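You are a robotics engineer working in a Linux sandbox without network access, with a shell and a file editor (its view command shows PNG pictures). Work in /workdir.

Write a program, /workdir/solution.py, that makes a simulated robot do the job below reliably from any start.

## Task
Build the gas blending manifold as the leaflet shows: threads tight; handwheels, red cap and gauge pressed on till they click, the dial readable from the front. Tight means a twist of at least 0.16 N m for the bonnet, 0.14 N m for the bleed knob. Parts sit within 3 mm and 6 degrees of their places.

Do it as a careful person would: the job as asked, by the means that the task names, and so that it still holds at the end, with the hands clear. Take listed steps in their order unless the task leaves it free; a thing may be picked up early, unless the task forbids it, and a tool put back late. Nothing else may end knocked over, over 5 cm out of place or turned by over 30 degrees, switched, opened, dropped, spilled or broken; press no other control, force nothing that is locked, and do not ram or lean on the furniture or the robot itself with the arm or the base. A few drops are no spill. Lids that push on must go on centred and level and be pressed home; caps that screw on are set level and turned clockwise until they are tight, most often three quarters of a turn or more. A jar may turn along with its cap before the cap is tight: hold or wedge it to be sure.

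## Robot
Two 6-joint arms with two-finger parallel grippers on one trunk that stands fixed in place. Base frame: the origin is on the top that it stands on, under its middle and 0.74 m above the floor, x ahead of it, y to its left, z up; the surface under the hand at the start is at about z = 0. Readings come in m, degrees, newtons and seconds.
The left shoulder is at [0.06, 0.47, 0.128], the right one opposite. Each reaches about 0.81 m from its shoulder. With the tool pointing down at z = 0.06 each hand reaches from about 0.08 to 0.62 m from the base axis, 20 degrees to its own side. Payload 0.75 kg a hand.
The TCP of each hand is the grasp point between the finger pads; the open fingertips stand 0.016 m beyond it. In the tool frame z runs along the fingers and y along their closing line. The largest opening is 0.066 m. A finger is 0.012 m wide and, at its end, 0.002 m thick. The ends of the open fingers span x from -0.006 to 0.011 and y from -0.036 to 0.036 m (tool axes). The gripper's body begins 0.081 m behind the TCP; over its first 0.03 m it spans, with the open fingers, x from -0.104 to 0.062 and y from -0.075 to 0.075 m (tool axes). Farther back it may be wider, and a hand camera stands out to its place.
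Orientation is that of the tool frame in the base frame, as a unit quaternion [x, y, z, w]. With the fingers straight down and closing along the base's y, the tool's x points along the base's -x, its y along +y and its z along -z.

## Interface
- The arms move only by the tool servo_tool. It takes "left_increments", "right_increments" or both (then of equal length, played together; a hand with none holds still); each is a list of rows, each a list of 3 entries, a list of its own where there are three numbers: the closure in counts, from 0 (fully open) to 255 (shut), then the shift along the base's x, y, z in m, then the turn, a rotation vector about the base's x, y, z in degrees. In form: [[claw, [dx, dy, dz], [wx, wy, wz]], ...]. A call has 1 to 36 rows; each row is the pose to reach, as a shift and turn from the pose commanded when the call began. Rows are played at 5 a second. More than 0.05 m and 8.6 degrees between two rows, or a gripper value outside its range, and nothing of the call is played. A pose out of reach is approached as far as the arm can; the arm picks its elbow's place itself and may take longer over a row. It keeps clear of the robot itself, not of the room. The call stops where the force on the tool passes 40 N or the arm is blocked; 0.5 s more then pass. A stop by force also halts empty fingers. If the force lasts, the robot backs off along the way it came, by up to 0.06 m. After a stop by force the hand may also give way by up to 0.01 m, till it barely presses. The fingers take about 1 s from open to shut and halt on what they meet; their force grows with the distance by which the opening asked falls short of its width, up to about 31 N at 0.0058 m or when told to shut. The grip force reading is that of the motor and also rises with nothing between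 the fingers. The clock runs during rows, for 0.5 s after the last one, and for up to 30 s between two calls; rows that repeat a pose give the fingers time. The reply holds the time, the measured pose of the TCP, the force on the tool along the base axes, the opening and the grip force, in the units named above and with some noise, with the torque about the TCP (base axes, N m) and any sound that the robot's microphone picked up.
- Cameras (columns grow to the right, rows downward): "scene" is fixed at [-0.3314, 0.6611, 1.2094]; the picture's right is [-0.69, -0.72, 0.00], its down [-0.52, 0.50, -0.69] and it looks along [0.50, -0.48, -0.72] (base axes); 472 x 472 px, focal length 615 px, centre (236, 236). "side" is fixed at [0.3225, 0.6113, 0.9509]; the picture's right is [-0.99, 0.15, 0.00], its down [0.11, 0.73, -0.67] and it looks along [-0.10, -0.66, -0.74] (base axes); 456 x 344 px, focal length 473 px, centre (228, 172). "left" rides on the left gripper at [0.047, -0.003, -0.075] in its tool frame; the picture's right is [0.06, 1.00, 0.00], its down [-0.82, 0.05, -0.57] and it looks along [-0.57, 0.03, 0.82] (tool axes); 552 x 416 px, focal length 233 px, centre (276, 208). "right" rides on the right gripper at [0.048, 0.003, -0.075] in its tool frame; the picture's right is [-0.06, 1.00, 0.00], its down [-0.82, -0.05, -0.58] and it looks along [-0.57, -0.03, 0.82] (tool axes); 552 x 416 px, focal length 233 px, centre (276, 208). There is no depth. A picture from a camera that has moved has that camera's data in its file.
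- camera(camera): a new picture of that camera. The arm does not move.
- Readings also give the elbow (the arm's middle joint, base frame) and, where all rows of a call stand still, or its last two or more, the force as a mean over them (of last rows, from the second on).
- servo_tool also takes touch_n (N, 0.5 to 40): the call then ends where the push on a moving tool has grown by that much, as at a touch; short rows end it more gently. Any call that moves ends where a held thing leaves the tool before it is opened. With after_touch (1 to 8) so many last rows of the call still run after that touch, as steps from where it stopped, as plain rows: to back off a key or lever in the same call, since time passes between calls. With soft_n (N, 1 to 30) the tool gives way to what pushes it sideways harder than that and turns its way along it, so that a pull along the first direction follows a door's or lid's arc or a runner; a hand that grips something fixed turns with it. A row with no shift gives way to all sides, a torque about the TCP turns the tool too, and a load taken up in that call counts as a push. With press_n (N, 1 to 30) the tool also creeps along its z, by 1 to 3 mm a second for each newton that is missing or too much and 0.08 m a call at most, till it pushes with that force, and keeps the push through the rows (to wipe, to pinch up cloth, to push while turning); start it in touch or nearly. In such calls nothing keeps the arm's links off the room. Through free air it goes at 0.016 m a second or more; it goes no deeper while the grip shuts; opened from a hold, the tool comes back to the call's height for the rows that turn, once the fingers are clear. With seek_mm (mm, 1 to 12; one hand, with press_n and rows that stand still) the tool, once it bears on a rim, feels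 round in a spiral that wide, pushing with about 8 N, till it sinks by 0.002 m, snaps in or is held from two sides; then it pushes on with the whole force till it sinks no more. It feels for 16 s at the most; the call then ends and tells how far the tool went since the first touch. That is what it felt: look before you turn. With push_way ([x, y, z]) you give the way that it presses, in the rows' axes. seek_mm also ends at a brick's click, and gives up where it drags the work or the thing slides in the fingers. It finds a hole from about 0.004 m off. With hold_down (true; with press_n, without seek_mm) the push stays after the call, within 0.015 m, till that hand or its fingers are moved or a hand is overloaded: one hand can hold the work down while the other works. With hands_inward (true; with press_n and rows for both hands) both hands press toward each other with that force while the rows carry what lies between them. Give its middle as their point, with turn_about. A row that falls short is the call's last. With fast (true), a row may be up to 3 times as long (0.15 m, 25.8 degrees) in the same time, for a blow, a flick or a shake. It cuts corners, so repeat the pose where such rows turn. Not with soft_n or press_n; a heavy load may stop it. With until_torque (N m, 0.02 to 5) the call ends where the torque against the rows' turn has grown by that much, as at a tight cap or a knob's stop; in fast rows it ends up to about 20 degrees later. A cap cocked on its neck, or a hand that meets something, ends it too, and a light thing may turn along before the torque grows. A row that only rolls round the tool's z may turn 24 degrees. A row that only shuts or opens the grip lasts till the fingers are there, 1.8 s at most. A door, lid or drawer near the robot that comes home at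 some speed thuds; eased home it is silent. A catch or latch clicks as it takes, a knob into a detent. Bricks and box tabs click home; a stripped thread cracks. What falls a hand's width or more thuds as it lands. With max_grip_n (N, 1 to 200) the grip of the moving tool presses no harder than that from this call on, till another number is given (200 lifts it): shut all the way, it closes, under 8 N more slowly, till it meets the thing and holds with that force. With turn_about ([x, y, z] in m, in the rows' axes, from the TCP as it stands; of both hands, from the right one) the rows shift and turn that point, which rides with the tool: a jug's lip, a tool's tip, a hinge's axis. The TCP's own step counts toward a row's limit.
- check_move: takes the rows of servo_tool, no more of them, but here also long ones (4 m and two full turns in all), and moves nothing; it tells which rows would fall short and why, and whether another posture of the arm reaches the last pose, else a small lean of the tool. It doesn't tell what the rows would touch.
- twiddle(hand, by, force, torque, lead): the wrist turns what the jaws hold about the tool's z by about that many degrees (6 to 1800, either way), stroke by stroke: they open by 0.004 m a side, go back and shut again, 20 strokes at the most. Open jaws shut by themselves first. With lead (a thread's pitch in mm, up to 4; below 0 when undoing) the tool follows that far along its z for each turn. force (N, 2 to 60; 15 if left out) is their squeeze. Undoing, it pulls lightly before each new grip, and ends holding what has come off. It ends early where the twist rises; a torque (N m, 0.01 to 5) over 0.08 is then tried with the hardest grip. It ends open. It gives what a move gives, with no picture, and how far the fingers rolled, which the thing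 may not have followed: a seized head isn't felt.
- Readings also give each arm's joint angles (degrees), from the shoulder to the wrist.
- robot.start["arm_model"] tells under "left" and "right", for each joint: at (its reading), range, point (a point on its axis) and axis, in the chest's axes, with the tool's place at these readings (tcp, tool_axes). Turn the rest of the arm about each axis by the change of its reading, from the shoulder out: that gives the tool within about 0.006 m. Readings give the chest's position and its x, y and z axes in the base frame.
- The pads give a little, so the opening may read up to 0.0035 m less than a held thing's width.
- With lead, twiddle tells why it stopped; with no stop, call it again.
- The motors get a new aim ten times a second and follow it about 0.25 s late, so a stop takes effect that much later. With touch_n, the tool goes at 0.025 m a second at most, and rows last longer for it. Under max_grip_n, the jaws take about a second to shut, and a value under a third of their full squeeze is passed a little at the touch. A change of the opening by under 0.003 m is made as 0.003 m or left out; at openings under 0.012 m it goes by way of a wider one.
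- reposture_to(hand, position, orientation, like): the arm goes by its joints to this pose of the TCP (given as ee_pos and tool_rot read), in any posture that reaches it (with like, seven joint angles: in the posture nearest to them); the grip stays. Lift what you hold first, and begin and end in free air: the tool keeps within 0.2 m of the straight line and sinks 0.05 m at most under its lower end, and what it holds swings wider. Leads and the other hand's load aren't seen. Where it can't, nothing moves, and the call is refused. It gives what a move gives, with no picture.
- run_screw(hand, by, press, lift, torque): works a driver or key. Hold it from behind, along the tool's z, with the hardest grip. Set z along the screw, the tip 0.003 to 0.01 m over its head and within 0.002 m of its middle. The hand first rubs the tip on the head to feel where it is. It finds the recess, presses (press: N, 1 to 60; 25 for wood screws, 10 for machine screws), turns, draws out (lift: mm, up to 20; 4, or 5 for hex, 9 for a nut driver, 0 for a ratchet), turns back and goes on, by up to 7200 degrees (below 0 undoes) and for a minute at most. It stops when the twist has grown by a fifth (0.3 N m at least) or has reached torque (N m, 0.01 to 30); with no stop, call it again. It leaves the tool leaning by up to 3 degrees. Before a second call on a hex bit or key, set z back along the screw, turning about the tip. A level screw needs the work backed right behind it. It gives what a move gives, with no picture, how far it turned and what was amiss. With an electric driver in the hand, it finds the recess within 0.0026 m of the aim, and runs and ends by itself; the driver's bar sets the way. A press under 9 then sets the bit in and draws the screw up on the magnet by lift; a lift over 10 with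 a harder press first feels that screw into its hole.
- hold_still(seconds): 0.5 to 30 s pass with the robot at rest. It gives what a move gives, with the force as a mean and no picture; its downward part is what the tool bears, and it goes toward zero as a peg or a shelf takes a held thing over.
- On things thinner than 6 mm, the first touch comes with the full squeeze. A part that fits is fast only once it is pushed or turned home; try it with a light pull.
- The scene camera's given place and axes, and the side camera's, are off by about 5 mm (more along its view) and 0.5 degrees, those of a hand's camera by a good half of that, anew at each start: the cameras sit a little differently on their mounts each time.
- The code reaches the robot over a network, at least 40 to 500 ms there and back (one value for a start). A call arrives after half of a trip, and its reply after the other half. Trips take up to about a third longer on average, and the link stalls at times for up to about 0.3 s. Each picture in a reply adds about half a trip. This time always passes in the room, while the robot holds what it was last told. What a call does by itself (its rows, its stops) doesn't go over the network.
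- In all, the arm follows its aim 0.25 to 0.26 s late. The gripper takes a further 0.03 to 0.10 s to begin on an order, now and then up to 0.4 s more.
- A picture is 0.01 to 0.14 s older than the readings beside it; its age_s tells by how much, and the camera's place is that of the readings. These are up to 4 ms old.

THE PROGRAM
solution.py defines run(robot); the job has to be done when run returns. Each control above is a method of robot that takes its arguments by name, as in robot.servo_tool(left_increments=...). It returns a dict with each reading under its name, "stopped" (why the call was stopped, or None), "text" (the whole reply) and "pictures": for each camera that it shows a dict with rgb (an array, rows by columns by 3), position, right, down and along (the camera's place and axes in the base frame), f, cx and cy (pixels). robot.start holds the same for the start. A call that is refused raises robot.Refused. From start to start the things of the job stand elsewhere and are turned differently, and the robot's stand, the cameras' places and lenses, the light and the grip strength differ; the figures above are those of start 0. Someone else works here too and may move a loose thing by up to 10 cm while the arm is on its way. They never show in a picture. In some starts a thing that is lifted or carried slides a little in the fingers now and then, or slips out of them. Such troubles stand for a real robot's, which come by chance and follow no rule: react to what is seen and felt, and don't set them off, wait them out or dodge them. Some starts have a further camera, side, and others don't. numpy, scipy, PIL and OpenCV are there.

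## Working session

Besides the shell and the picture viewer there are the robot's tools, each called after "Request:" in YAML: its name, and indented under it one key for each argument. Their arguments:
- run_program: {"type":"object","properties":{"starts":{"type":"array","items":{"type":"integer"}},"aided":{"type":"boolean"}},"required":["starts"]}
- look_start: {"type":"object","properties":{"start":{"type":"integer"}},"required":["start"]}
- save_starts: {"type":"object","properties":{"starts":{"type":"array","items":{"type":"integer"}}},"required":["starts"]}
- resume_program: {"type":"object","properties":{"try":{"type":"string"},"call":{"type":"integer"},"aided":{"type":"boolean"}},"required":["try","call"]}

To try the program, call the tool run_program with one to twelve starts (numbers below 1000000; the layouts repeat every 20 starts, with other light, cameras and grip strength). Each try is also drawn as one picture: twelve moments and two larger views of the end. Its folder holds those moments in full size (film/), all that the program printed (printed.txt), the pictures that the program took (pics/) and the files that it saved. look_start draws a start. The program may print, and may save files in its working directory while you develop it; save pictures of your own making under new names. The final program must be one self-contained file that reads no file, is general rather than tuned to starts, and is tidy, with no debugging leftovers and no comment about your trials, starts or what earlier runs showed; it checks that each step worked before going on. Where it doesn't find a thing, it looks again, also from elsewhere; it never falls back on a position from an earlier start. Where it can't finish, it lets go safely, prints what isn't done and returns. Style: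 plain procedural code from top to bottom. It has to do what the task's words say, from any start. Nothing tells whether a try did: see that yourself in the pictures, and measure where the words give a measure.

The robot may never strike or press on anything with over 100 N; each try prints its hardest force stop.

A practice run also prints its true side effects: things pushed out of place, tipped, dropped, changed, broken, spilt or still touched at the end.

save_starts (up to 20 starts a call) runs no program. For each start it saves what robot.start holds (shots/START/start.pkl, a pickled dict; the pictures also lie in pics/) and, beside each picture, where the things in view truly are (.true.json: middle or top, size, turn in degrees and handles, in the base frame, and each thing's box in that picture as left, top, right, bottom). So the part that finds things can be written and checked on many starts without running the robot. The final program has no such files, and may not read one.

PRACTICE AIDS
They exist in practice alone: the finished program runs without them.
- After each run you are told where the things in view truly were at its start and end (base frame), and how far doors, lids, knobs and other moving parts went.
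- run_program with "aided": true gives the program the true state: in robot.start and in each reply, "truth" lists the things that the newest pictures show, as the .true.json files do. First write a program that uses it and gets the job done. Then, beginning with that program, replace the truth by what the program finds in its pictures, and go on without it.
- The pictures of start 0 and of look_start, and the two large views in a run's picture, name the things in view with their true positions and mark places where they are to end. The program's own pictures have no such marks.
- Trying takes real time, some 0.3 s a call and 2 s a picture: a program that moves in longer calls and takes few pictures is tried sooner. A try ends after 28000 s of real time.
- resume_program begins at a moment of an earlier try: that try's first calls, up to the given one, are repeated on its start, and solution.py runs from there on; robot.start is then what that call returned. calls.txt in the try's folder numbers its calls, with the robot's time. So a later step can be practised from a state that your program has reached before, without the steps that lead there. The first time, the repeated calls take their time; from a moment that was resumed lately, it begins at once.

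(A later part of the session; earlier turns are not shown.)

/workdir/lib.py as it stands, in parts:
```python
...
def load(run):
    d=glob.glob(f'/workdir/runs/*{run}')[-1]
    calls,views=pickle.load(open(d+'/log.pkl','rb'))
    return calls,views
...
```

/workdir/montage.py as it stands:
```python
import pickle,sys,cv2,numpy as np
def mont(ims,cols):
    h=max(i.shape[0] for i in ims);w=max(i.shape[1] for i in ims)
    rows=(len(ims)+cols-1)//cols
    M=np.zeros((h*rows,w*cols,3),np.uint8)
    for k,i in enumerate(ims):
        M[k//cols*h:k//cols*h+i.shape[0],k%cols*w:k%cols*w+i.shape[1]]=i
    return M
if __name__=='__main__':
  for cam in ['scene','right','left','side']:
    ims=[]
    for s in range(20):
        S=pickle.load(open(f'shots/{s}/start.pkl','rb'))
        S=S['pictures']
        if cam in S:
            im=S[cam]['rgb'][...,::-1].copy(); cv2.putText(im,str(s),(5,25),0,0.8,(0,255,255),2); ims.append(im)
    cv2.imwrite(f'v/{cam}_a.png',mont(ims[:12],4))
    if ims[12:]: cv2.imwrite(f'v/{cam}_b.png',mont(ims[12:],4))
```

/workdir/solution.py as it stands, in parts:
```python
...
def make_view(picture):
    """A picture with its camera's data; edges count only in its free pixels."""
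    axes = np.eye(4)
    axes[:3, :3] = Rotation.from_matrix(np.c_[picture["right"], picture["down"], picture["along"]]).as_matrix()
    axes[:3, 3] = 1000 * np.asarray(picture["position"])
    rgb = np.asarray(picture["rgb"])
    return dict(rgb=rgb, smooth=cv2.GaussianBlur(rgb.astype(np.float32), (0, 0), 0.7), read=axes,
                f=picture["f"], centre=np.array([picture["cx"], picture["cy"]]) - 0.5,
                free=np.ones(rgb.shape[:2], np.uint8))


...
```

View /workdir/runs/039_start49/film.png

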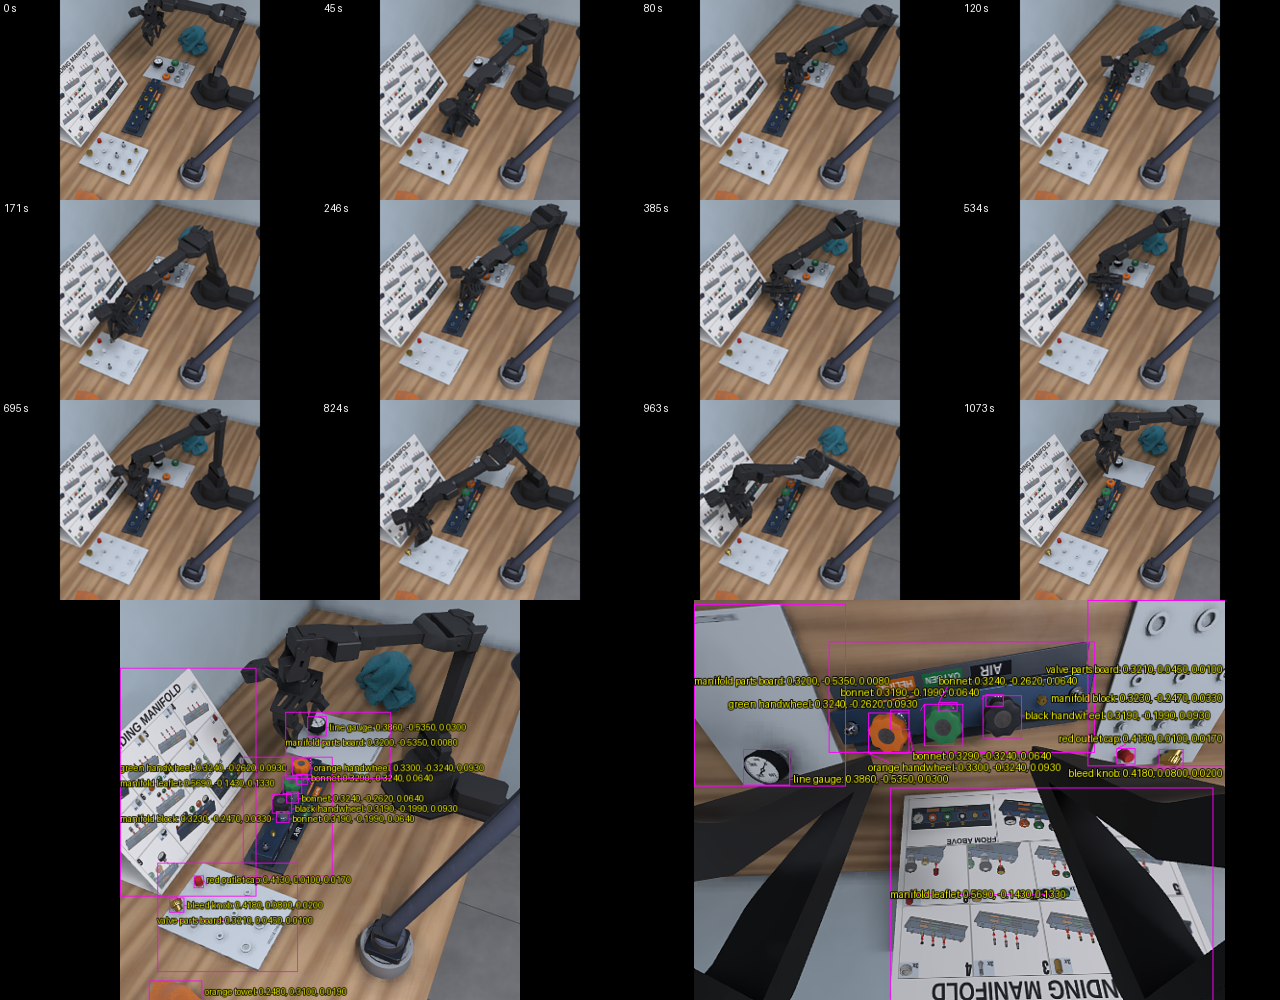

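```bash
cd /workdir && sed -n 1330,1615p solution.py
```

```text
                    again = [cross_grip(kind, pose, 180, 46)] if slant(pose) > 20 else []
                    options.append((cost + far / 20 - min(room, 25), pose @ side @ inv(part.pose), *again))
    return choose(rig, options, GRIPS[kind][0] + 18, rise=CARRY_HEIGHT, room=-4) @ part.pose


def set_down(rig, part):
    """Puts the held part down on a mat; where it comes to rest has to be seen anew."""
    rest = choose_rest(rig, part)
    name = nearest_mat(rig, rest)
    rest = inv(rig.places[name]) @ rest
    floor = shift(*carry(rest, (0, 0, MIDDLES[part.kind]))[:2], MAT_TOP)
    rise_clear(rig)
    travel(rig, *[shift(0, 0, z) @ rig.places[name] @ rest @ inv(part.pose) for z in (CARRY_HEIGHT - MAT_TOP, 25)])
    view = look(rig)
    place = locate(rig, view, name, floor[:3, 3], (6, 3, 2))
    place = rig.places[name] if place is None else place
    track(rig, view, part, [shift(x, 0, z) for x in (0, -3, 3) for z in (0, -3, 3)], (2, 2, 3))
    sole = SimpleNamespace(kind=part.kind, pose=part.pose @ inv(rest) @ floor)
    for low, step in (5, 12), (-4, 2):
        lower(rig, sole, place @ floor, np.zeros(2), low, step)
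    part.holder, part.pose = None, place @ floor
    let_go(rig, part)


def take(rig, part):
    """Gets a part into the hand so that it can be mounted; a fallen one is first stood up, or just held so."""
    for _ in range(6):
        if part.holder == "hand" and part.fallen:
            set_down(rig, part)
        if part.holder != "hand":
            review(rig, part)
            pick(rig, part)
        if not part.fallen or part.kind in DROPPED_IN and slant(part.pose) > 122:
            return
    raise Trouble(f"the {part.kind} could not be stood up")


# ---------------------------------------------------------------- putting a part in its place

SLIDES = [shift(0, 0, z) for z in (0, -2, -4, -6, 2)]


def sight_block(rig, view, focus, reaches=(6, 3, 2)):
    """The block's pose in a picture."""
    block = locate(rig, view, "block", focus, reaches)
    if block is None:
        rediscover(rig, "block")
        raise Trouble("the block is not where it was")
    return block


def choose_hold(rig, part, y):
    """How far to turn the held part against the block, so that the hand has room over its place."""
    width, rest = GRIPS[part.kind][0], HEIGHTS[part.kind][3]
    vertical = part.pose[2, 2] < -0.99
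    best = sum(THREADS[part.kind][1:]) if vertical and part.kind in THREADS else 0 if vertical else 30
    yaws = [part.grip_yaw] if part.kind == "gauge" else range(best - 180, best + 180, 15)
    foot = rig.places["block"] @ shift(0, y, rest)
    options = [(abs(yaw - best) / 2, foot @ turn(2, yaw) @ inv(part.pose)) for yaw in yaws]
    return heading(inv(foot) @ choose(rig, options, width + 14, None, CARRY_HEIGHT + 5 - rest, -np.inf) @ part.pose)


def hover(rig, part, y):
    """Brings the held part over its place, and gives the axis of that place as seen from there."""
    top, yaw = HEIGHTS[part.kind][0], choose_hold(rig, part, y)

    def hold(block, height):
        return block @ shift(0, y, height) @ turn(2, yaw) @ inv(part.pose)

    rise_clear(rig)
    travel(rig, hold(rig.places["block"], CARRY_HEIGHT + 5), hold(rig.places["block"], max(top + 25, 105)))
    for first in True, False:
        check_hold(rig, part)
        view = look(rig)
        block = sight_block(rig, view, (0, y, top), (6, 3, 2) if first else (3, 2))
        track(rig, view, part, SLIDES, (0.5, 2, 2))
        if first:
            sink(rig, hold(block, top + 10), part.pose[:3, 3], 0.7)
    return block @ shift(0, y, 0) @ turn(2, yaw)


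def next_aim(misses):
    """The likeliest place of the opening, beside where it was seen, after the part has caught at some places."""
    grid = np.mgrid[-3:3.1:0.2, -3:3.1:0.2].reshape(2, -1).T
    belief = np.exp(-0.5 * np.square(grid / (1.1, 0.8)).sum(1))
    for miss in misses:
        belief *= 1 - 0.85 * np.exp(-0.5 * np.square((grid - miss) / 0.7).sum(1))
    return grid[belief.argmax()]


def insert(rig, part, y):
    """Lowers the held part into its place; where it catches on a rim, it is lifted and tried a little aside."""
    axis = hover(rig, part, y)
    _, rim, passed, rest, _ = HEIGHTS[part.kind]
    rig.clicked, misses = False, []
    part.pockets["block"] = shift(0, y, rest)
    lower(rig, part, axis, np.zeros(2), rim + 5.5, 15)
    for _ in range(9):
        aim = next_aim(misses)
        foot = lower(rig, part, axis, aim, max(rest, passed - 3) if part.kind in DROPPED_IN else rest - 4)
        if foot[2] < passed:
            if part.kind in DROPPED_IN:
                lower(rig, part, axis, foot[:2], rest, 5)
            return axis @ turn(2, heading(rig.places["block"]) - heading(axis))
        misses.append(foot[:2])
        aside = axis[:3, :2] @ (next_aim(misses) - foot[:2])
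        move(rig, shift(0, 0, 3) @ tool_pose(rig), shift(*aside + (0, 0, 3.5)) @ tool_pose(rig), relax=False, trust=0.5)
    raise Trouble(f"the {part.kind} does not go in")


def press(rig, part):
    """Pushes the held part down harder and harder till it clicks; where no click is heard, a light pull tries it."""
    start = rig.joints
    yielding = -1e-3 * np.degrees(forward(start + rig.offsets, True)[1][2]) / np.radians(STIFFNESS)
    for force in range(8, PUSHES[part.kind] + 1, 4):
        if rig.clicked or np.linalg.norm(gap(forward(start), forward(rig.joints))[:3]) > 4:
            break
        follow(rig, [start + force * yielding] * 3, start, 0)
    follow(rig, [rig.joints + share * rig.slack for share in (0.67, 0.33, 0)], rig.joints, 0)
    if not rig.clicked:
        height = tool_pose(rig)[2, 3]
        lift(rig, 5.5, stride=1.5, relax=False, trust=0)
        if tool_pose(rig)[2, 3] - height > 2:
            raise Trouble(f"the {part.kind} does not click")


def tighten(rig):
    """Raises the twist in small steps, and tells whether the thread withstands it."""
    twists = []
    for _ in range(14):
        aim = rig.joints + rig.slack + [0, 0, 0, 0, 0, 1.2]
        twists.append(play_rows(rig, [aim])["right_moment"][2])
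        rig.slack = aim - rig.joints
        if sum(twists[-2:]) / 2 > 0.28:
            return True
    return np.mean(twists[-4:]) > 0.22


def screw(rig, part, axis):
    """Turns a part that sits on its thread stroke by stroke till it is tight."""
    pitch, middle, half = THREADS[part.kind]
    home, y = HEIGHTS[part.kind][4], part.pose[1, 3]

    def yaw():
        return middle + wrap(heading(inv(axis) @ tool_pose(rig)) - 180 - middle)

    most = 360 * ((part.pose[2, 3] - home) / pitch + 2.5)
    for _ in range(int(most / (2 * half)) + 2):
        if rig.claw == 255:
            before, by = rig.joints[5], yaw() - middle + half
            down = pitch * by / 360 + 0.1
            reply = move(rig, *[shift(0, 0, -k * down) @ tool_pose(rig) @ turn(2, by * k) for k in (0.5, 1)],
                         relax=False, trust=0, until_torque=0.15)
            part.pose = shift(0, y, max(home, part.pose[2, 3] - pitch * (rig.joints[5] - before) / 360))
            if reply["stopped"] and tighten(rig):
                return
            set_claw(rig, GRIPS[part.kind][0] + 14)
        start, foot = yaw(), axis @ shift(0, 0, part.pose[2, 3])
        move(rig, *[foot @ grip_pose(part.kind, start + (middle + half - start) * k, 0) for k in (0.5, 1)], fast=True)
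        set_claw(rig, 0)
    part.in_place = False
    raise Trouble(f"the {part.kind} does not get tight")


def measure(rig, view, part):
    """The block's pose in a picture, and the height of a part in its place on it (None if it is not there)."""
    block = sight_block(rig, view, part.pose[:3, 3])
    pose, share = fit_part(view, part.kind, [block @ part.pose @ shift(0, 0, z) for z in (0, 3, 6, -3)],
                           (0.5, 0.5, 3, 2, 2, 0.1), screens=screens_round(rig, view, part, block))
    pose = inv(block) @ pose
    there = share > 0.3 and np.linalg.norm((pose - part.pose)[:2, 3]) < 3 and slant(pose) < 6
    return block, pose[2, 3] if there else None


def inspect(rig, part, limit=np.inf):
    """The height of a part in its place; while it is not seen there below a limit, it looks from other sides."""
    spot = carry(rig.places["block"] @ part.pose, (0, 0, MIDDLES[part.kind]))
    heights = []
    for side in range(3):
        view = overlook(rig, spot, 150, aslant=side == 1) if side else look(rig)
        heights += [height for height in measure(rig, view, part)[1:] if height is not None]
        if heights and heights[-1] < limit:
            break
    if not heights:
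        lose(part, rig.places["block"] @ part.pose, "is not in its place")
    return min(heights)


def reach_for_thread(rig, part):
    """Brings the open fingers, pointing down, round a part that sits on its thread, and gives its axis."""
    y, grip = part.pose[1, 3], grip_pose(part.kind, THREADS[part.kind][1], 0)
    rig.claw = claw_counts(GRIPS[part.kind][0] + 14)
    rise_clear(rig)
    travel(rig, rig.places["block"] @ part.pose @ shift(0, 0, 50) @ grip)
    for above in 10, 0:
        block, height = measure(rig, look(rig), part)
        if height is not None:
            part.pose = shift(0, y, height)
        elif above:
            part.pose = shift(0, y, inspect(rig, part))
            travel(rig, rig.places["block"] @ part.pose @ shift(0, 0, 50) @ grip)
        move(rig, block @ part.pose @ shift(0, 0, above) @ grip, stride=12)
    return block @ shift(0, y, 0)


def mount(rig, part, y):
    """Takes a part from wherever it is to its place, makes it fast and checks it."""
    *_, rest, home = HEIGHTS[part.kind]
    pressed, axis = part.kind in PUSHES, None
    if not part.in_place:
        take(rig, part)
        axis = insert(rig, part, y)
        if pressed:
            press(rig, part)
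        part.holder, part.in_place, part.stray = "block", True, False
        part.pose = shift(0, y, rest if part.kind in THREADS else home)
        if part.kind not in THREADS or tool_pose(rig)[2, 2] > -0.995:
            let_go(rig, part)
            axis = None
    if part.kind in THREADS:
        screw(rig, part, reach_for_thread(rig, part) if axis is None else axis)
        let_go(rig, part)
    limit = np.inf if pressed else home + 2.5
    height = inspect(rig, part, limit)
    if height > limit:
        part.pose, part.in_place = shift(0, y, height), part.kind in THREADS
        raise Trouble(f"the {part.kind} is not down in its place")
    part.pose = shift(0, y, home)


# ---------------------------------------------------------------- the job

STEPS = ([(kind, y, f"{gas} {kind}") for kind in ("seat", "stem", "packing", "bonnet") for gas, y in VALVES.items()]
         + [(WHEELS[gas], y, f"{gas} handwheel") for gas, y in VALVES.items()]
         + [("knob", BLEED, "bleed knob"), ("cap", OUTLET, "red cap"), ("gauge", GAUGE, "gauge")])


def back_off(rig, part):
    """Gets the hand out of the work after a mishap, with the part if it is still in the fingers."""
    if part.holder == "hand" and not holds(rig, part):
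        part.holder, part.pose = None, tool_pose(rig)
    if part.holder != "hand":
        set_claw(rig, max(rig.opening, GRIPS[part.kind][0]) + 14)
    rise_clear(rig)


def do_step(rig, kind, y):
    """Mounts one part, and tries again after a mishap."""
    part = next(part for part in rig.parts if part.kind == kind and not part.in_place)
    for attempt in range(8):
        try:
            if attempt:
                back_off(rig, part)
            return mount(rig, part, y)
        except Hopeless:
            raise
        except Trouble as trouble:
            print(f"Mishap: {trouble}.")
    back_off(rig, part)
    raise Trouble(f"the {kind} could not be mounted")


def withdraw(rig):
    """Puts down what the hand still holds, and takes the hand clear of the work."""
    for part in rig.parts:
        if part.holder == "hand":
            set_down(rig, part)
    rise_clear(rig)
    rig.claw = 0
    travel(rig, upright(300, -250, 260, 0))


def run(robot):
    rig, to_do = new_rig(robot), list(STEPS)
    try:
        survey(rig)
        while to_do:
            do_step(rig, *to_do[0][:2])
            to_do.pop(0)
    except Trouble as trouble:
        print(f"Giving up: {trouble}.")
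    try:
        withdraw(rig)
    except Trouble as trouble:
        print(f"The hand could not be taken clear: {trouble}.")
    print("Not done: " + ", ".join(name for *_, name in to_do) + "." if to_do else "The manifold is built.")
```

```bash
cd /workdir && cat lib.py | head -80; sed -n 1,140p solution.py; sed -n 470,520p runs/039_start49/calls.txt; ls runs/039_start49/pics/*.png | tail -60 | tr '\n' ' '
```

```text
import glob,pickle,sys
for f in sorted(glob.glob('/workdir/src/[a-y]_*.py')): exec(compile(open(f).read(),f,'exec'))
DEV=SimpleNamespace(verbose=False,shares=[],views=[]);note=lambda *a:None;keep_fit=lambda *a:None
from montage import mont
np.set_printoptions(precision=2,suppress=True,linewidth=180)
def load(run):
    d=glob.glob(f'/workdir/runs/*{run}')[-1]
    calls,views=pickle.load(open(d+'/log.pkl','rb'))
    return calls,views
def revive(v):
    v['smooth']=cv2.GaussianBlur(v['rgb'].astype(np.float32),(0,0),0.7);v['free']=np.ones(v['rgb'].shape[:2],np.uint8);v['load']=[];v['screens']=moved(hand_screens(v['opening']),inv(v['lens']));return v
def draw(view,fits,scale=2,gamma=0.75,crop=None,text=''):
    im=(255*(view['rgb'][...,::-1]/255.)**gamma).astype(np.uint8)
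    im=cv2.resize(im,None,fx=scale,fy=scale,interpolation=cv2.INTER_CUBIC)
    for f in fits:
        l=f['line'] if 'line' in f else f
        hit=f.get('hit',np.ones(len(l['points'])))
        for p,h in zip(pixels(view,l['points']),hit):
            cv2.circle(im,tuple(np.round(((p+.5)*scale-.5)*8).astype(int).tolist()),4 if scale<3 else 7,(0,255,0) if h>0.4 else (255,0,255),-1,cv2.LINE_AA,3)
    if crop is not None:
        c=((np.array(crop[:2])+.5)*scale).astype(int); r=int(crop[2]*scale)
        im=cv2.copyMakeBorder(im,r,r,r,r,cv2.BORDER_CONSTANT); c=np.clip(c,0,[im.shape[1]-2*r,im.shape[0]-2*r]); im=im[c[1]:c[1]+2*r,c[0]:c[0]+2*r]
    im=im[::-1,::-1].copy(); cv2.putText(im,text,(4,16),0,0.5,(0,255,255),1,cv2.LINE_AA)
    return im
def show(run,idx,cols=4,scale=4,r=55,fits=True,at=(3.7,0,22),out='v/a.png',gamma=0.75):
    calls,views=load(run); ims=[]
    for i in idx:
        v=views[i]; c=pixels(v,carry(inv(v['lens']),at))
        ims.append(draw(v,v['fits'] if fits else [],scale,gamma,crop=(*c,r),text=f"{i} n{v['n']}"))
    cv2.imwrite(out,mont(ims,cols))

def load_rig(run,name):
    d=pickle.load(open(glob.glob(f'/workdir/runs/*{run}')[-1]+f'/cp_{name}.pkl','rb'))
    rig=SimpleNamespace(**d); rig.bare={'block':block_shape(),'leaflet':leaflet_shape(),**{n:mat_shape(*m) for n,m in MATS.items()}}
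    for p in rig.parts:
        if not hasattr(p,'stray'): p.stray=False; p.last_rest=(p.holder,p.pose)
    return rig
"""Builds the gas blending manifold with the right arm and the camera on its hand.

The block, the two mats and the parts are found by fitting the outlines of their known shapes to the pictures.
The same fits calibrate the camera and the joints, and aim every grip and every insertion. Each of the three
valves gets a seat, a stem, a packing ring, a bonnet and its handwheel; then come the bleed knob, the red cap and
the gauge. Each step is checked by eye and by feel, and a part that was moved or has fallen is sought anew.

Lengths are in mm, angles in degrees, and poses are 4 x 4 matrices in the base frame unless said otherwise.
"""
from contextlib import suppress
from types import SimpleNamespace

import cv2
import numpy as np
from scipy.optimize import least_squares, lsq_linear
from scipy.spatial.transform import Rotation


class Trouble(Exception):
    """A step did not work."""


class Hopeless(Trouble):
    """Trying again would not help."""


class OutOfReach(Trouble):
    """The arm cannot take a pose."""


# ---------------------------------------------------------------- poses

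def turn(axis, degrees):
    """The 4 x 4 pose that turns about the x (0), y (1) or z (2) axis."""
    pose = np.eye(4)
    i, j = (axis + 1) % 3, (axis + 2) % 3
    pose[i, i] = pose[j, j] = np.cos(np.radians(degrees))
    pose[j, i] = np.sin(np.radians(degrees))
    pose[i, j] = -pose[j, i]
    return pose


def shift(x, y, z):
    pose = np.eye(4)
    pose[:3, 3] = x, y, z
    return pose


def nudge(step):
    """The pose for a shift (mm) and a rotation vector (degrees)."""
    pose = shift(*step[:3])
    pose[:3, :3] = Rotation.from_rotvec(step[3:], degrees=True).as_matrix()
    return pose


def gap(a, b):
    """The shift and the rotation vector that lead from pose a to pose b."""
    spin = Rotation.from_matrix(b[:3, :3] @ a[:3, :3].T).as_rotvec(degrees=True)
    return np.r_[b[:3, 3] - a[:3, 3], spin]


def inv(pose):
    return np.linalg.inv(pose)


def carry(pose, points):
    return np.asarray(points, float) @ pose[:3, :3].T + pose[:3, 3]


def unit(v):
    return v / (np.linalg.norm(v, axis=-1, keepdims=True) + 1e-12)


def heading(pose):
    return np.degrees(np.arctan2(pose[1, 0], pose[0, 0]))


def slant(pose):
    """How far the z axis of a pose leans from the vertical."""
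    return np.degrees(np.arccos(np.clip(pose[2, 2], -1, 1)))


def wrap(degrees):
    return (degrees + 180) % 360 - 180


# ---------------------------------------------------------------- shapes and outline fitting

def loft(rings, tint=None, group=None, weight=1.0, spacing=2.0):
    """A convex solid through counter-clockwise rings; a single ring is a flat marking.

    Its edges are sampled, each sample with the two faces that meet there. The tint is the
    mix of red, green and blue that is higher inside the outline than outside; a tint of
    zeros takes any change of colour, and None makes a solid that only hides others.
    """
    rings = np.array(rings, float)
    ahead = np.roll(rings, -1, axis=1)
    up = unit(np.cross(rings[0] - rings[0].mean(0), ahead[0] - rings[0].mean(0)).sum(0))
    n = rings.shape[1]
    sides = unit(np.cross(ahead[1:] - rings[:-1], rings[1:] - ahead[:-1]))
    faces = np.concatenate([np.tile(-up, (1, n, 1)), sides, np.tile(up, (1, n, 1))])
    start = np.concatenate([rings, rings[:-1]]).reshape(-1, 3)
    end = np.concatenate([ahead, rings[1:]]).reshape(-1, 3)
    one = np.concatenate([faces[:-1], sides]).reshape(-1, 3)
    other = np.concatenate([faces[1:], np.roll(sides, 1, axis=1)]).reshape(-1, 3)
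    length = np.linalg.norm(end - start, axis=1)
    count = np.ceil(length / spacing - 0.013).astype(int).clip(1)
    edge = np.repeat(np.arange(len(start)), count)
    along = (np.arange(len(edge)) - np.repeat(np.cumsum(count) - count, count) + 0.5) / count[edge]
    normals = np.vstack([sides.reshape(-1, 3), -up, up])
    corners = rings.reshape(-1, 3)
    middle = corners.mean(0)
    return dict(points=start[edge] + along[:, None] * (end - start)[edge],
                tangents=unit(end - start)[edge], one=one[edge], other=other[edge],
                weights=weight * (length / count)[edge] / spacing, normals=normals,
                offsets=(corners @ normals.T).max(0), middle=middle, flat=len(rings) == 1,
                radius=np.linalg.norm(corners - middle, axis=1).max(), tint=tint, group=group)


def circle(x, y, z, radius, n=32):
    a = np.arange(n) * 2 * np.pi / n
    return np.c_[x + radius * np.cos(a), y + radius * np.sin(a), np.full(n, z)]


def rectangle(x0, x1, y0, y1, z):
    return [(x0, y0, z), (x1, y0, z), (x1, y1, z), (x0, y1, z)]


def moved(solids, pose, **changes):
    """The solids put at a pose."""
    spin, out = pose[:3, :3].T, []
    for s in solids:
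        s = dict(s, points=carry(pose, s["points"]), middle=carry(pose, s["middle"]), **changes)
        for key in ("tangents", "one", "other", "normals"):
            s[key] = s[key] @ spin
        s["offsets"] = s["offsets"] + s["normals"] @ pose[:3, 3]
        out.append(s)
    return out


470 751.1 s servo_tool
471 753.0 s servo_tool
472 753.1 s camera
473 756.4 s servo_tool
474 756.5 s camera
475 758.9 s servo_tool
476 759.0 s camera
477 760.9 s servo_tool
478 761.0 s camera
479 762.1 s servo_tool
480 763.9 s servo_tool
481 764.0 s camera
482 767.1 s servo_tool
483 769.7 s servo_tool
484 769.8 s camera
485 771.3 s servo_tool
486 771.3 s camera
487 772.4 s servo_tool
488 773.1 s servo_tool
489 773.9 s servo_tool
490 774.8 s servo_tool
491 775.6 s servo_tool
492 776.4 s servo_tool
493 777.2 s servo_tool
494 778.0 s servo_tool
495 778.7 s servo_tool
496 779.5 s servo_tool
497 780.7 s servo_tool
498 781.8 s servo_tool
499 783.0 s servo_tool
500 784.2 s servo_tool
501 785.3 s servo_tool
502 786.9 s servo_tool
503 788.6 s servo_tool
504 788.7 s camera
505 793.0 s servo_tool
506 793.0 s camera
507 795.6 s servo_tool
508 795.7 s camera
509 797.4 s servo_tool
510 797.5 s camera
511 798.6 s servo_tool
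512 799.3 s servo_tool
513 800.9 s servo_tool
514 801.0 s camera
515 803.6 s servo_tool
516 805.4 s servo_tool
517 806.9 s servo_tool
518 809.0 s servo_tool
519 809.0 s camera
520 811.0 s servo_tool
runs/039_start49/pics/457_right.png runs/039_start49/pics/459_right.png runs/039_start49/pics/461_right.png runs/039_start49/pics/464_right.png runs/039_start49/pics/467_right.png runs/039_start49/pics/470_right.png runs/039_start49/pics/488_right.png runs/039_start49/pics/490_right.png runs/039_start49/pics/492_right.png runs/039_start49/pics/494_right.png runs/039_start49/pics/497_right.png runs/039_start49/pics/501_right.png runs/039_start49/pics/503_right.png runs/039_start49/pics/522_right.png runs/039_start49/pics/524_right.png runs/039_start49/pics/526_right.png runs/039_start49/pics/528_right.png runs/039_start49/pics/531_right.png runs/039_start49/pics/534_right.png runs/039_start49/pics/536_right.png runs/039_start49/pics/555_right.png runs/039_start49/pics/557_right.png runs/039_start49/pics/559_right.png runs/039_start49/pics/561_right.png runs/039_start49/pics/565_right.png runs/039_start49/pics/570_right.png runs/039_start49/pics/573_right.png runs/039_start49/pics/576_right.png runs/039_start49/pics/579_right.png runs/039_start49/pics/582_right.png runs/039_start49/pics/585_right.png runs/039_start49/pics/588_right.png runs/039_start49/pics/590_right.png runs/039_start49/pics/594_right.png runs/039_start49/pics/597_right.png runs/039_start49/pics/600_right.png runs/039_start49/pics/603_right.png runs/039_start49/pics/605_right.png runs/039_start49/pics/608_right.png runs/039_start49/pics/612_right.png runs/039_start49/pics/615_right.png runs/039_start49/pics/618_right.png runs/039_start49/pics/620_right.png runs/039_start49/pics/623_right.png runs/039_start49/pics/626_right.png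 runs/039_start49/pics/629_right.png runs/039_start49/pics/632_right.png runs/039_start49/pics/635_right.png runs/039_start49/pics/638_right.png runs/039_start49/pics/641_right.png runs/039_start49/pics/644_right.png runs/039_start49/pics/647_right.png runs/039_start49/pics/649_right.png runs/039_start49/pics/653_right.png runs/039_start49/pics/656_right.png runs/039_start49/pics/659_right.png runs/039_start49/pics/662_right.png runs/039_start49/pics/664_right.png runs/039_start49/pics/667_right.png runs/039_start49/pics/670_right.png 
```

```bash
cd /workdir && cat > t60.py <<'E'
from lib import *
import json
ims=[]
for n in (555,557,559,561,565,570,573,576,579,582,585,588):
    f=f'runs/039_start49/pics/{n}_right.png'
    j=json.load(open(f[:-3]+'json')); im=cv2.imread(f)
    c=np.array(j['position'])*1000; R=np.array([j['right'],j['down'],j['along']]); p=R@(np.array([418,80,20])-c); u=j['f']*p[:2]/p[2]+(j['cx'],j['cy'])
    r=int(j['f']*45/p[2]); r=max(r,30)
    im=cv2.copyMakeBorder(im,200,200,200,200,cv2.BORDER_CONSTANT); x,y=np.clip(u.astype(int)+200,r,[im.shape[1]-r,im.shape[0]-r])
    im=cv2.resize(im[y-r:y+r,x-r:x+r],(360,360),interpolation=cv2.INTER_CUBIC)[::-1,::-1].copy()
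    cv2.putText(im,str(n),(4,16),0,0.6,(0,255,255),1); ims.append(im)
cv2.imwrite('v/a.png',mont(ims,4))
E
python t60.py; sed -n 228,420p solution.py
```

```text
    prior = axes @ np.diag(1 / np.square(spread, dtype=float)) @ axes.T
    for reach in reaches:
        line = outline(view, solids, pose, screens)
        if len(line["points"]) < 6:
            return dict(pose=pose, share=0.0, length=0.0)
        place, contrast = edge_profiles(view, line, reach)
        strength = contrast ** 2 / (contrast ** 2 + 0.17 ** 2)
        centre = carry(pose, pivot)
        slopes = outline_slopes(view, line, centre)
        off = gap(guess, pose @ shift(*pivot))
        step, rows = np.zeros(6), np.arange(len(place))
        for width in np.geomspace(reach / 1.5, max(0.6, reach / 8), 8):
            score = strength / (1 + ((place - (slopes @ step)[:, None]) / width) ** 2) ** 2
            best = score.argmax(1)
            hit, target = score[rows, best], place[rows, best]
            weights = hit * line["weights"] / max(width, 1.0) ** 2
            normal = slopes.T @ (slopes * weights[:, None]) + prior
            step = np.linalg.solve(normal, slopes.T @ (weights * target) - prior @ off)
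        pose = shift(*centre) @ nudge(step) @ shift(*-centre) @ pose
    column, row = pixels(view, line["points"]).round().astype(int).T
    length = line["weights"] @ (0.4 + 0.6 * view["free"][row, column])
    near = 1 / (1 + ((place - (slopes @ step)[:, None]) / 0.8) ** 4)
    hit = (near * contrast ** 2 / (contrast ** 2 + 0.08 ** 2)).max(1)
    return dict(pose=pose, share=hit @ line["weights"] / length, length=length)


def make_view(picture):
    """A picture with its camera's data; edges count only in its free pixels."""
    axes = np.eye(4)
    axes[:3, :3] = Rotation.from_matrix(np.c_[picture["right"], picture["down"], picture["along"]]).as_matrix()
    axes[:3, 3] = 1000 * np.asarray(picture["position"])
    rgb = np.asarray(picture["rgb"])
    return dict(rgb=rgb, smooth=cv2.GaussianBlur(rgb.astype(np.float32), (0, 0), 0.7), read=axes,
                f=picture["f"], centre=np.array([picture["cx"], picture["cy"]]) - 0.5,
                free=np.ones(rgb.shape[:2], np.uint8))


def outline_scores(view, line, moves, blur):
    """The share of an outline that lies near edges after each of many moves (in the camera's axes)."""
    if blur not in view:
        soft = cv2.GaussianBlur(view["smooth"], (0, 0), blur)
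        slopes = np.stack(np.gradient(soft, axis=(1, 0)), axis=2)
        view[blur] = slopes * (2.5 * np.hypot(blur, 1) / (12 + soft.mean(2)))[..., None, None]
    height, width = view["rgb"].shape[:2]
    ends = line["points"] + 0.002 * line["points"][:, 2:] * np.c_[line["normals"], 0 * line["weights"]]
    scores = []
    for some in np.array_split(moves, len(moves) * len(ends) // 200000 + 1):
        at, out = (pixels(view, p @ some[:, :3, :3].transpose(0, 2, 1) + some[:, None, :3, 3])
                   for p in (line["points"], ends))
        column, row = np.rint(at).astype(int).transpose(2, 0, 1)
        inside = (column >= 0) & (column < width) & (row >= 0) & (row < height)
        where = row.clip(0, height - 1), column.clip(0, width - 1)
        inside &= view["free"][where] > 0
        change = np.einsum("mpdc,mpd->mpc", view[blur][where], unit(at - out))
        strength = np.where(line["tints"].any(1), (change * line["tints"]).sum(2),
                            np.linalg.norm(change, axis=2) / 2.5)
        scores.append((inside * strength / (np.abs(strength) + 0.2)) @ line["weights"])
    return np.concatenate(scores) / (line["weights"].sum() + 1e-9)


# ---------------------------------------------------------------- the shapes of the kit and the fingers

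DARK, LIGHT, ANY = (-1 / 3,) * 3, (1 / 3,) * 3, (0, 0, 0)
COOL, BLUE, BRASS = (-0.8, 0, 1), (-1, -0.3, 1.3), (0.5, 0.5, -1)
GREEN, ORANGE, RED = (-1, 1, 0), (1, 0, -1), (0.65, -1, 0.35)

BODY_TOP, BOSS_TOP, NIPPLE_TOP, MAT_TOP = 47.0, 58.7, 65.0, 8.0
VALVES = {"air": 48.0, "oxygen": -15.0, "helium": -78.0}
WHEELS = {"air": "black wheel", "oxygen": "green wheel", "helium": "orange wheel"}
BLEED, OUTLET, GAUGE = 102.0, 143.0, -139.0
STAND_DEPTH = 195.0


def lathe(profile, tint, weight=1.0, group=None, y=0.0):
    """A round solid or marking from (radius, height) pairs."""
    return loft([circle(0, y, z, r) for r, z in profile], tint, group, weight, spacing=1.0)


def underside(radius, height, tint):
    """A round marking that faces down."""
    return loft([circle(0, 0, height, radius)[::-1]], tint, spacing=1.0)


def box(x, y, low, high, tint):
    return loft([rectangle(-x, x, -y, y, low), rectangle(-x, x, -y, y, high)], tint, weight=0.5)


def label(valve, tint):
    return loft([rectangle(-42.9, -26.9, VALVES[valve] - 26, VALVES[valve] + 26, 11)], tint, spacing=1.5)


def block_shape():
    """The bare block: x points to its back and y from the gauge to the outlet."""
    body = box(20.9, 160.7, 10.9, BODY_TOP, BLUE)
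    body["weights"] *= (body["points"][:, 2] > BODY_TOP - 0.1) & (body["points"][:, 0] > -20.8)
    solids = [box(47.7, 167.3, 6.6, 10.9, COOL), body,
              label("air", DARK), label("oxygen", GREEN), label("helium", ORANGE)]
    for y, r in [(y, 9.9) for y in VALVES.values()] + [(BLEED, 4.9)]:
        solids.append(lathe([(r, BODY_TOP), (r, BOSS_TOP - 1), (r - 1, BOSS_TOP)], BRASS, y=y))
    for y in OUTLET, GAUGE:
        solids += [lathe([(8.5, BODY_TOP), (8.5, 52)], ANY, 0.2, y, y),
                   lathe([(4.6, 52), (4.6, NIPPLE_TOP - 1), (3.6, NIPPLE_TOP)], ANY, 0.2, y, y),
                   lathe([(1.8, NIPPLE_TOP + 0.05)], DARK, y=y)]
    return solids


def mat_shape(half_width, pockets):
    """An empty mat with the nests that hold its smallest parts."""
    solids = [loft([rectangle(-114.9, 114.9, -half_width, half_width, MAT_TOP - 0.8)], COOL, weight=0.7)]
    for kind, x, y, _ in pockets:
        if kind in NESTS:
            radius, height = NESTS[kind]
            solids += moved([lathe([(radius, 0), (radius, height)], ANY, 0.4)], shift(x, y, MAT_TOP))
    return solids


def leaflet_shape():
    """The leaflet with the room that its stand takes, and its dark panel; x points back from its lower edge."""
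    rings = [rectangle(x, STAND_DEPTH, -212, 212, z) for x, z in ((0, 0), (148.5, 257.2))]
    panel = loft([rectangle(27, 67, -197, -57, 0.1)], DARK)
    return [loft(rings, ANY, weight=0.5, spacing=3)] + moved([panel], turn(1, -60))


def wheel_shape(tint, hub):
    return [lathe([(16.7, 0), (20, 5), (20, 16.6), (16.7, 20)], tint, 0.3), lathe([(8.95, 20.05)], hub),
            underside(4.5, -0.05, ANY)]


SHAPES = {
    "seat": [lathe([(4.8, 0), (5.8, 1.35), (5.8, 18.35), (5.3, 18.85)], ANY), lathe([(3.1, 18)], DARK),
             lathe([(5.5, 18.7)], LIGHT, 0.6), underside(4.7, -0.05, COOL)],
    "stem": [lathe([(7, 4.75), (7, 7.8)], ANY, 0.6, 0), lathe([(4.35, 7.8), (4.35, 32), (3.6, 32.7)], ANY, 0.6, 0),
             lathe([(2.7, 0), (2.7, 4.75)], ANY, 0.6, 0), lathe([(3.45, 32.75)], ANY), lathe([(7, 7.7)], ANY, 0.6)],
    "packing": [lathe([(7.35, 0.2), (7.75, 0.6), (7.75, 4.3), (7.35, 4.7)], ANY), lathe([(5, 4.5)], ANY)],
    "bonnet": [lathe([(13.3, 0.3), (13.5, 8), (13.5, 29.8), (12.3, 32.8), (9.4, 34)], ANY, 0.5),
               lathe([(5.3, 34.6)], ANY), underside(10.2, 0.3, ANY)],
    "black wheel": wheel_shape(DARK, ANY),
    "green wheel": wheel_shape(GREEN, (1, -1, 0)),
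    "orange wheel": wheel_shape(ORANGE, (-1, 0, 1)),
    "knob": [lathe([(7.9, -0.3), (7.9, 9.5)], ANY, 1, 0), lathe([(12.05, 9.5), (12.05, 21.4)], ANY, 1, 0),
             lathe([(11.75, 21.7)], ANY), underside(5.2, -0.3, DARK), underside(7.7, -0.3, ANY)],
    "cap": [lathe([(8.65, 0), (8.65, 4.1)], RED, 1, 0), lathe([(8.1, 4.1), (7.4, 17.6), (6.65, 18.6)], RED, 1, 0),
            underside(4.8, 0, DARK)],
    "gauge": [lathe([(10.5, 0), (10.5, 16.5)], ANY, 0.3, 0), lathe([(24.7, 25), (24.7, 44.65)], DARK, 1, 0),
              lathe([(21.45, 43.8)], LIGHT), underside(22, 23.5, LIGHT), underside(5, 0, DARK)],
}

# Each mat: its half width, and its pockets as (kind of part, x, y, height of the part's foot).
MATS = {
    "valve mat": (84.8, [(kind, x, y, MAT_TOP + lift) for y in (-55, 0, 55)
                         for kind, x, lift in (("seat", -72, 0), ("stem", -14, 0), ("packing", 46, 9.2))]
                  + [("knob", 92, 35, MAT_TOP), ("cap", 92, -35, MAT_TOP)]),
    "manifold mat": (94.9, [("bonnet", -72, y, MAT_TOP) for y in (62, 0, -62)]
                     + [("orange wheel", -8, 62, MAT_TOP), ("black wheel", -8, 0, MAT_TOP),
                        ("green wheel", -8, -62, MAT_TOP), ("gauge", 66, 0, MAT_TOP)]),
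}

NESTS = {"seat": (10.5, 3.4), "stem": (7.0, 5.0), "packing": (6.2, 9.2), "gauge": (15.0, 5.5)}

# For each kind of part: the width and the height at which the fingers' ends grip it, and the tool's usual lean.
GRIPS = {"seat": (11.4, 11.5, 30), "stem": (8.6, 16.0, 30), "packing": (15.2, -2.5, 30), "bonnet": (26.8, 18.0, 0),
         "knob": (23.6, 12.5, 30), "cap": (15.0, 9.5, 30), "gauge": (49.4, 30.0, 0),
         **{wheel: (39.5, 6.0, 0) for wheel in WHEELS.values()}}

# For each kind of part, heights of its foot over the table: where it would first meet the block, where it
# may catch on a rim, below which it has passed all rims, where it is set down, and where it ends.
HEIGHTS = {"seat": (58.7, 58.2, 54.0, 51.0, 48.7), "stem": (67.7, 67.7, 65.0, 63.7, 63.2),
           "packing": (96.2, 96.2, 92.0, 75.0, 71.0), "bonnet": (96.2, 64.5, 54.5, 51.8, 47.5),
           "knob": (58.7, 58.7, 56.3, 54.4, 47.0), "cap": (65.0, 64.0, 58.5, 53.0, 52.3),
           "gauge": (65.0, 64.0, 57.5, 52.5, 52.0),
           **{wheel: (96.2, 96.0, 89.0, 83.4, 82.0) for wheel in WHEELS.values()}}

# For each threaded part: its pitch, and the middle and half the width of the hand's strokes (degrees).
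THREADS = {"bonnet": (1.6, 30, 105), "knob": (1.25, 90, 45)}
DROPPED_IN = ("seat", "stem", "packing")

# For each part that is pressed on, the hardest push.
PUSHES = {"cap": 16, "gauge": 40, **{wheel: 36 for wheel in WHEELS.values()}}

# For each kind of part, the height of the middle of what the fingers hold.
MIDDLES = {"seat": 13.0, "stem": 20.0, "packing": 2.4, "bonnet": 17.0, "knob": 15.5, "cap": 10.0, "gauge": 35.0,
           **{wheel: 10.0 for wheel in WHEELS.values()}}

# For each kind of part, the tilts at which it can come to rest.
TILTS = {"seat": (0, 90, 180), "stem": (0, 96), "packing": (0,), "bonnet": (0, 90, 180), "knob": (0, 90, 180),
         "cap": (0, 93, 180), "gauge": (0, 60, 90, 180), **{wheel: (0, 90, 180) for wheel in WHEELS.values()}}

FINGER_TIP = np.array([(-1.3, 0, 16), (8.7, 0, 16), (8.7, 1, 16), (-1.3, 1, 16)])
FINGER_ROOT = np.array([(-23.7, 6.2, -45), (20.7, 6.2, -45), (20.7, 29, -45), (-23.7, 29, -45)])


def finger_pair(rings, opening, **options):
    rings = np.array(rings) + [0, opening / 2, 0]
```

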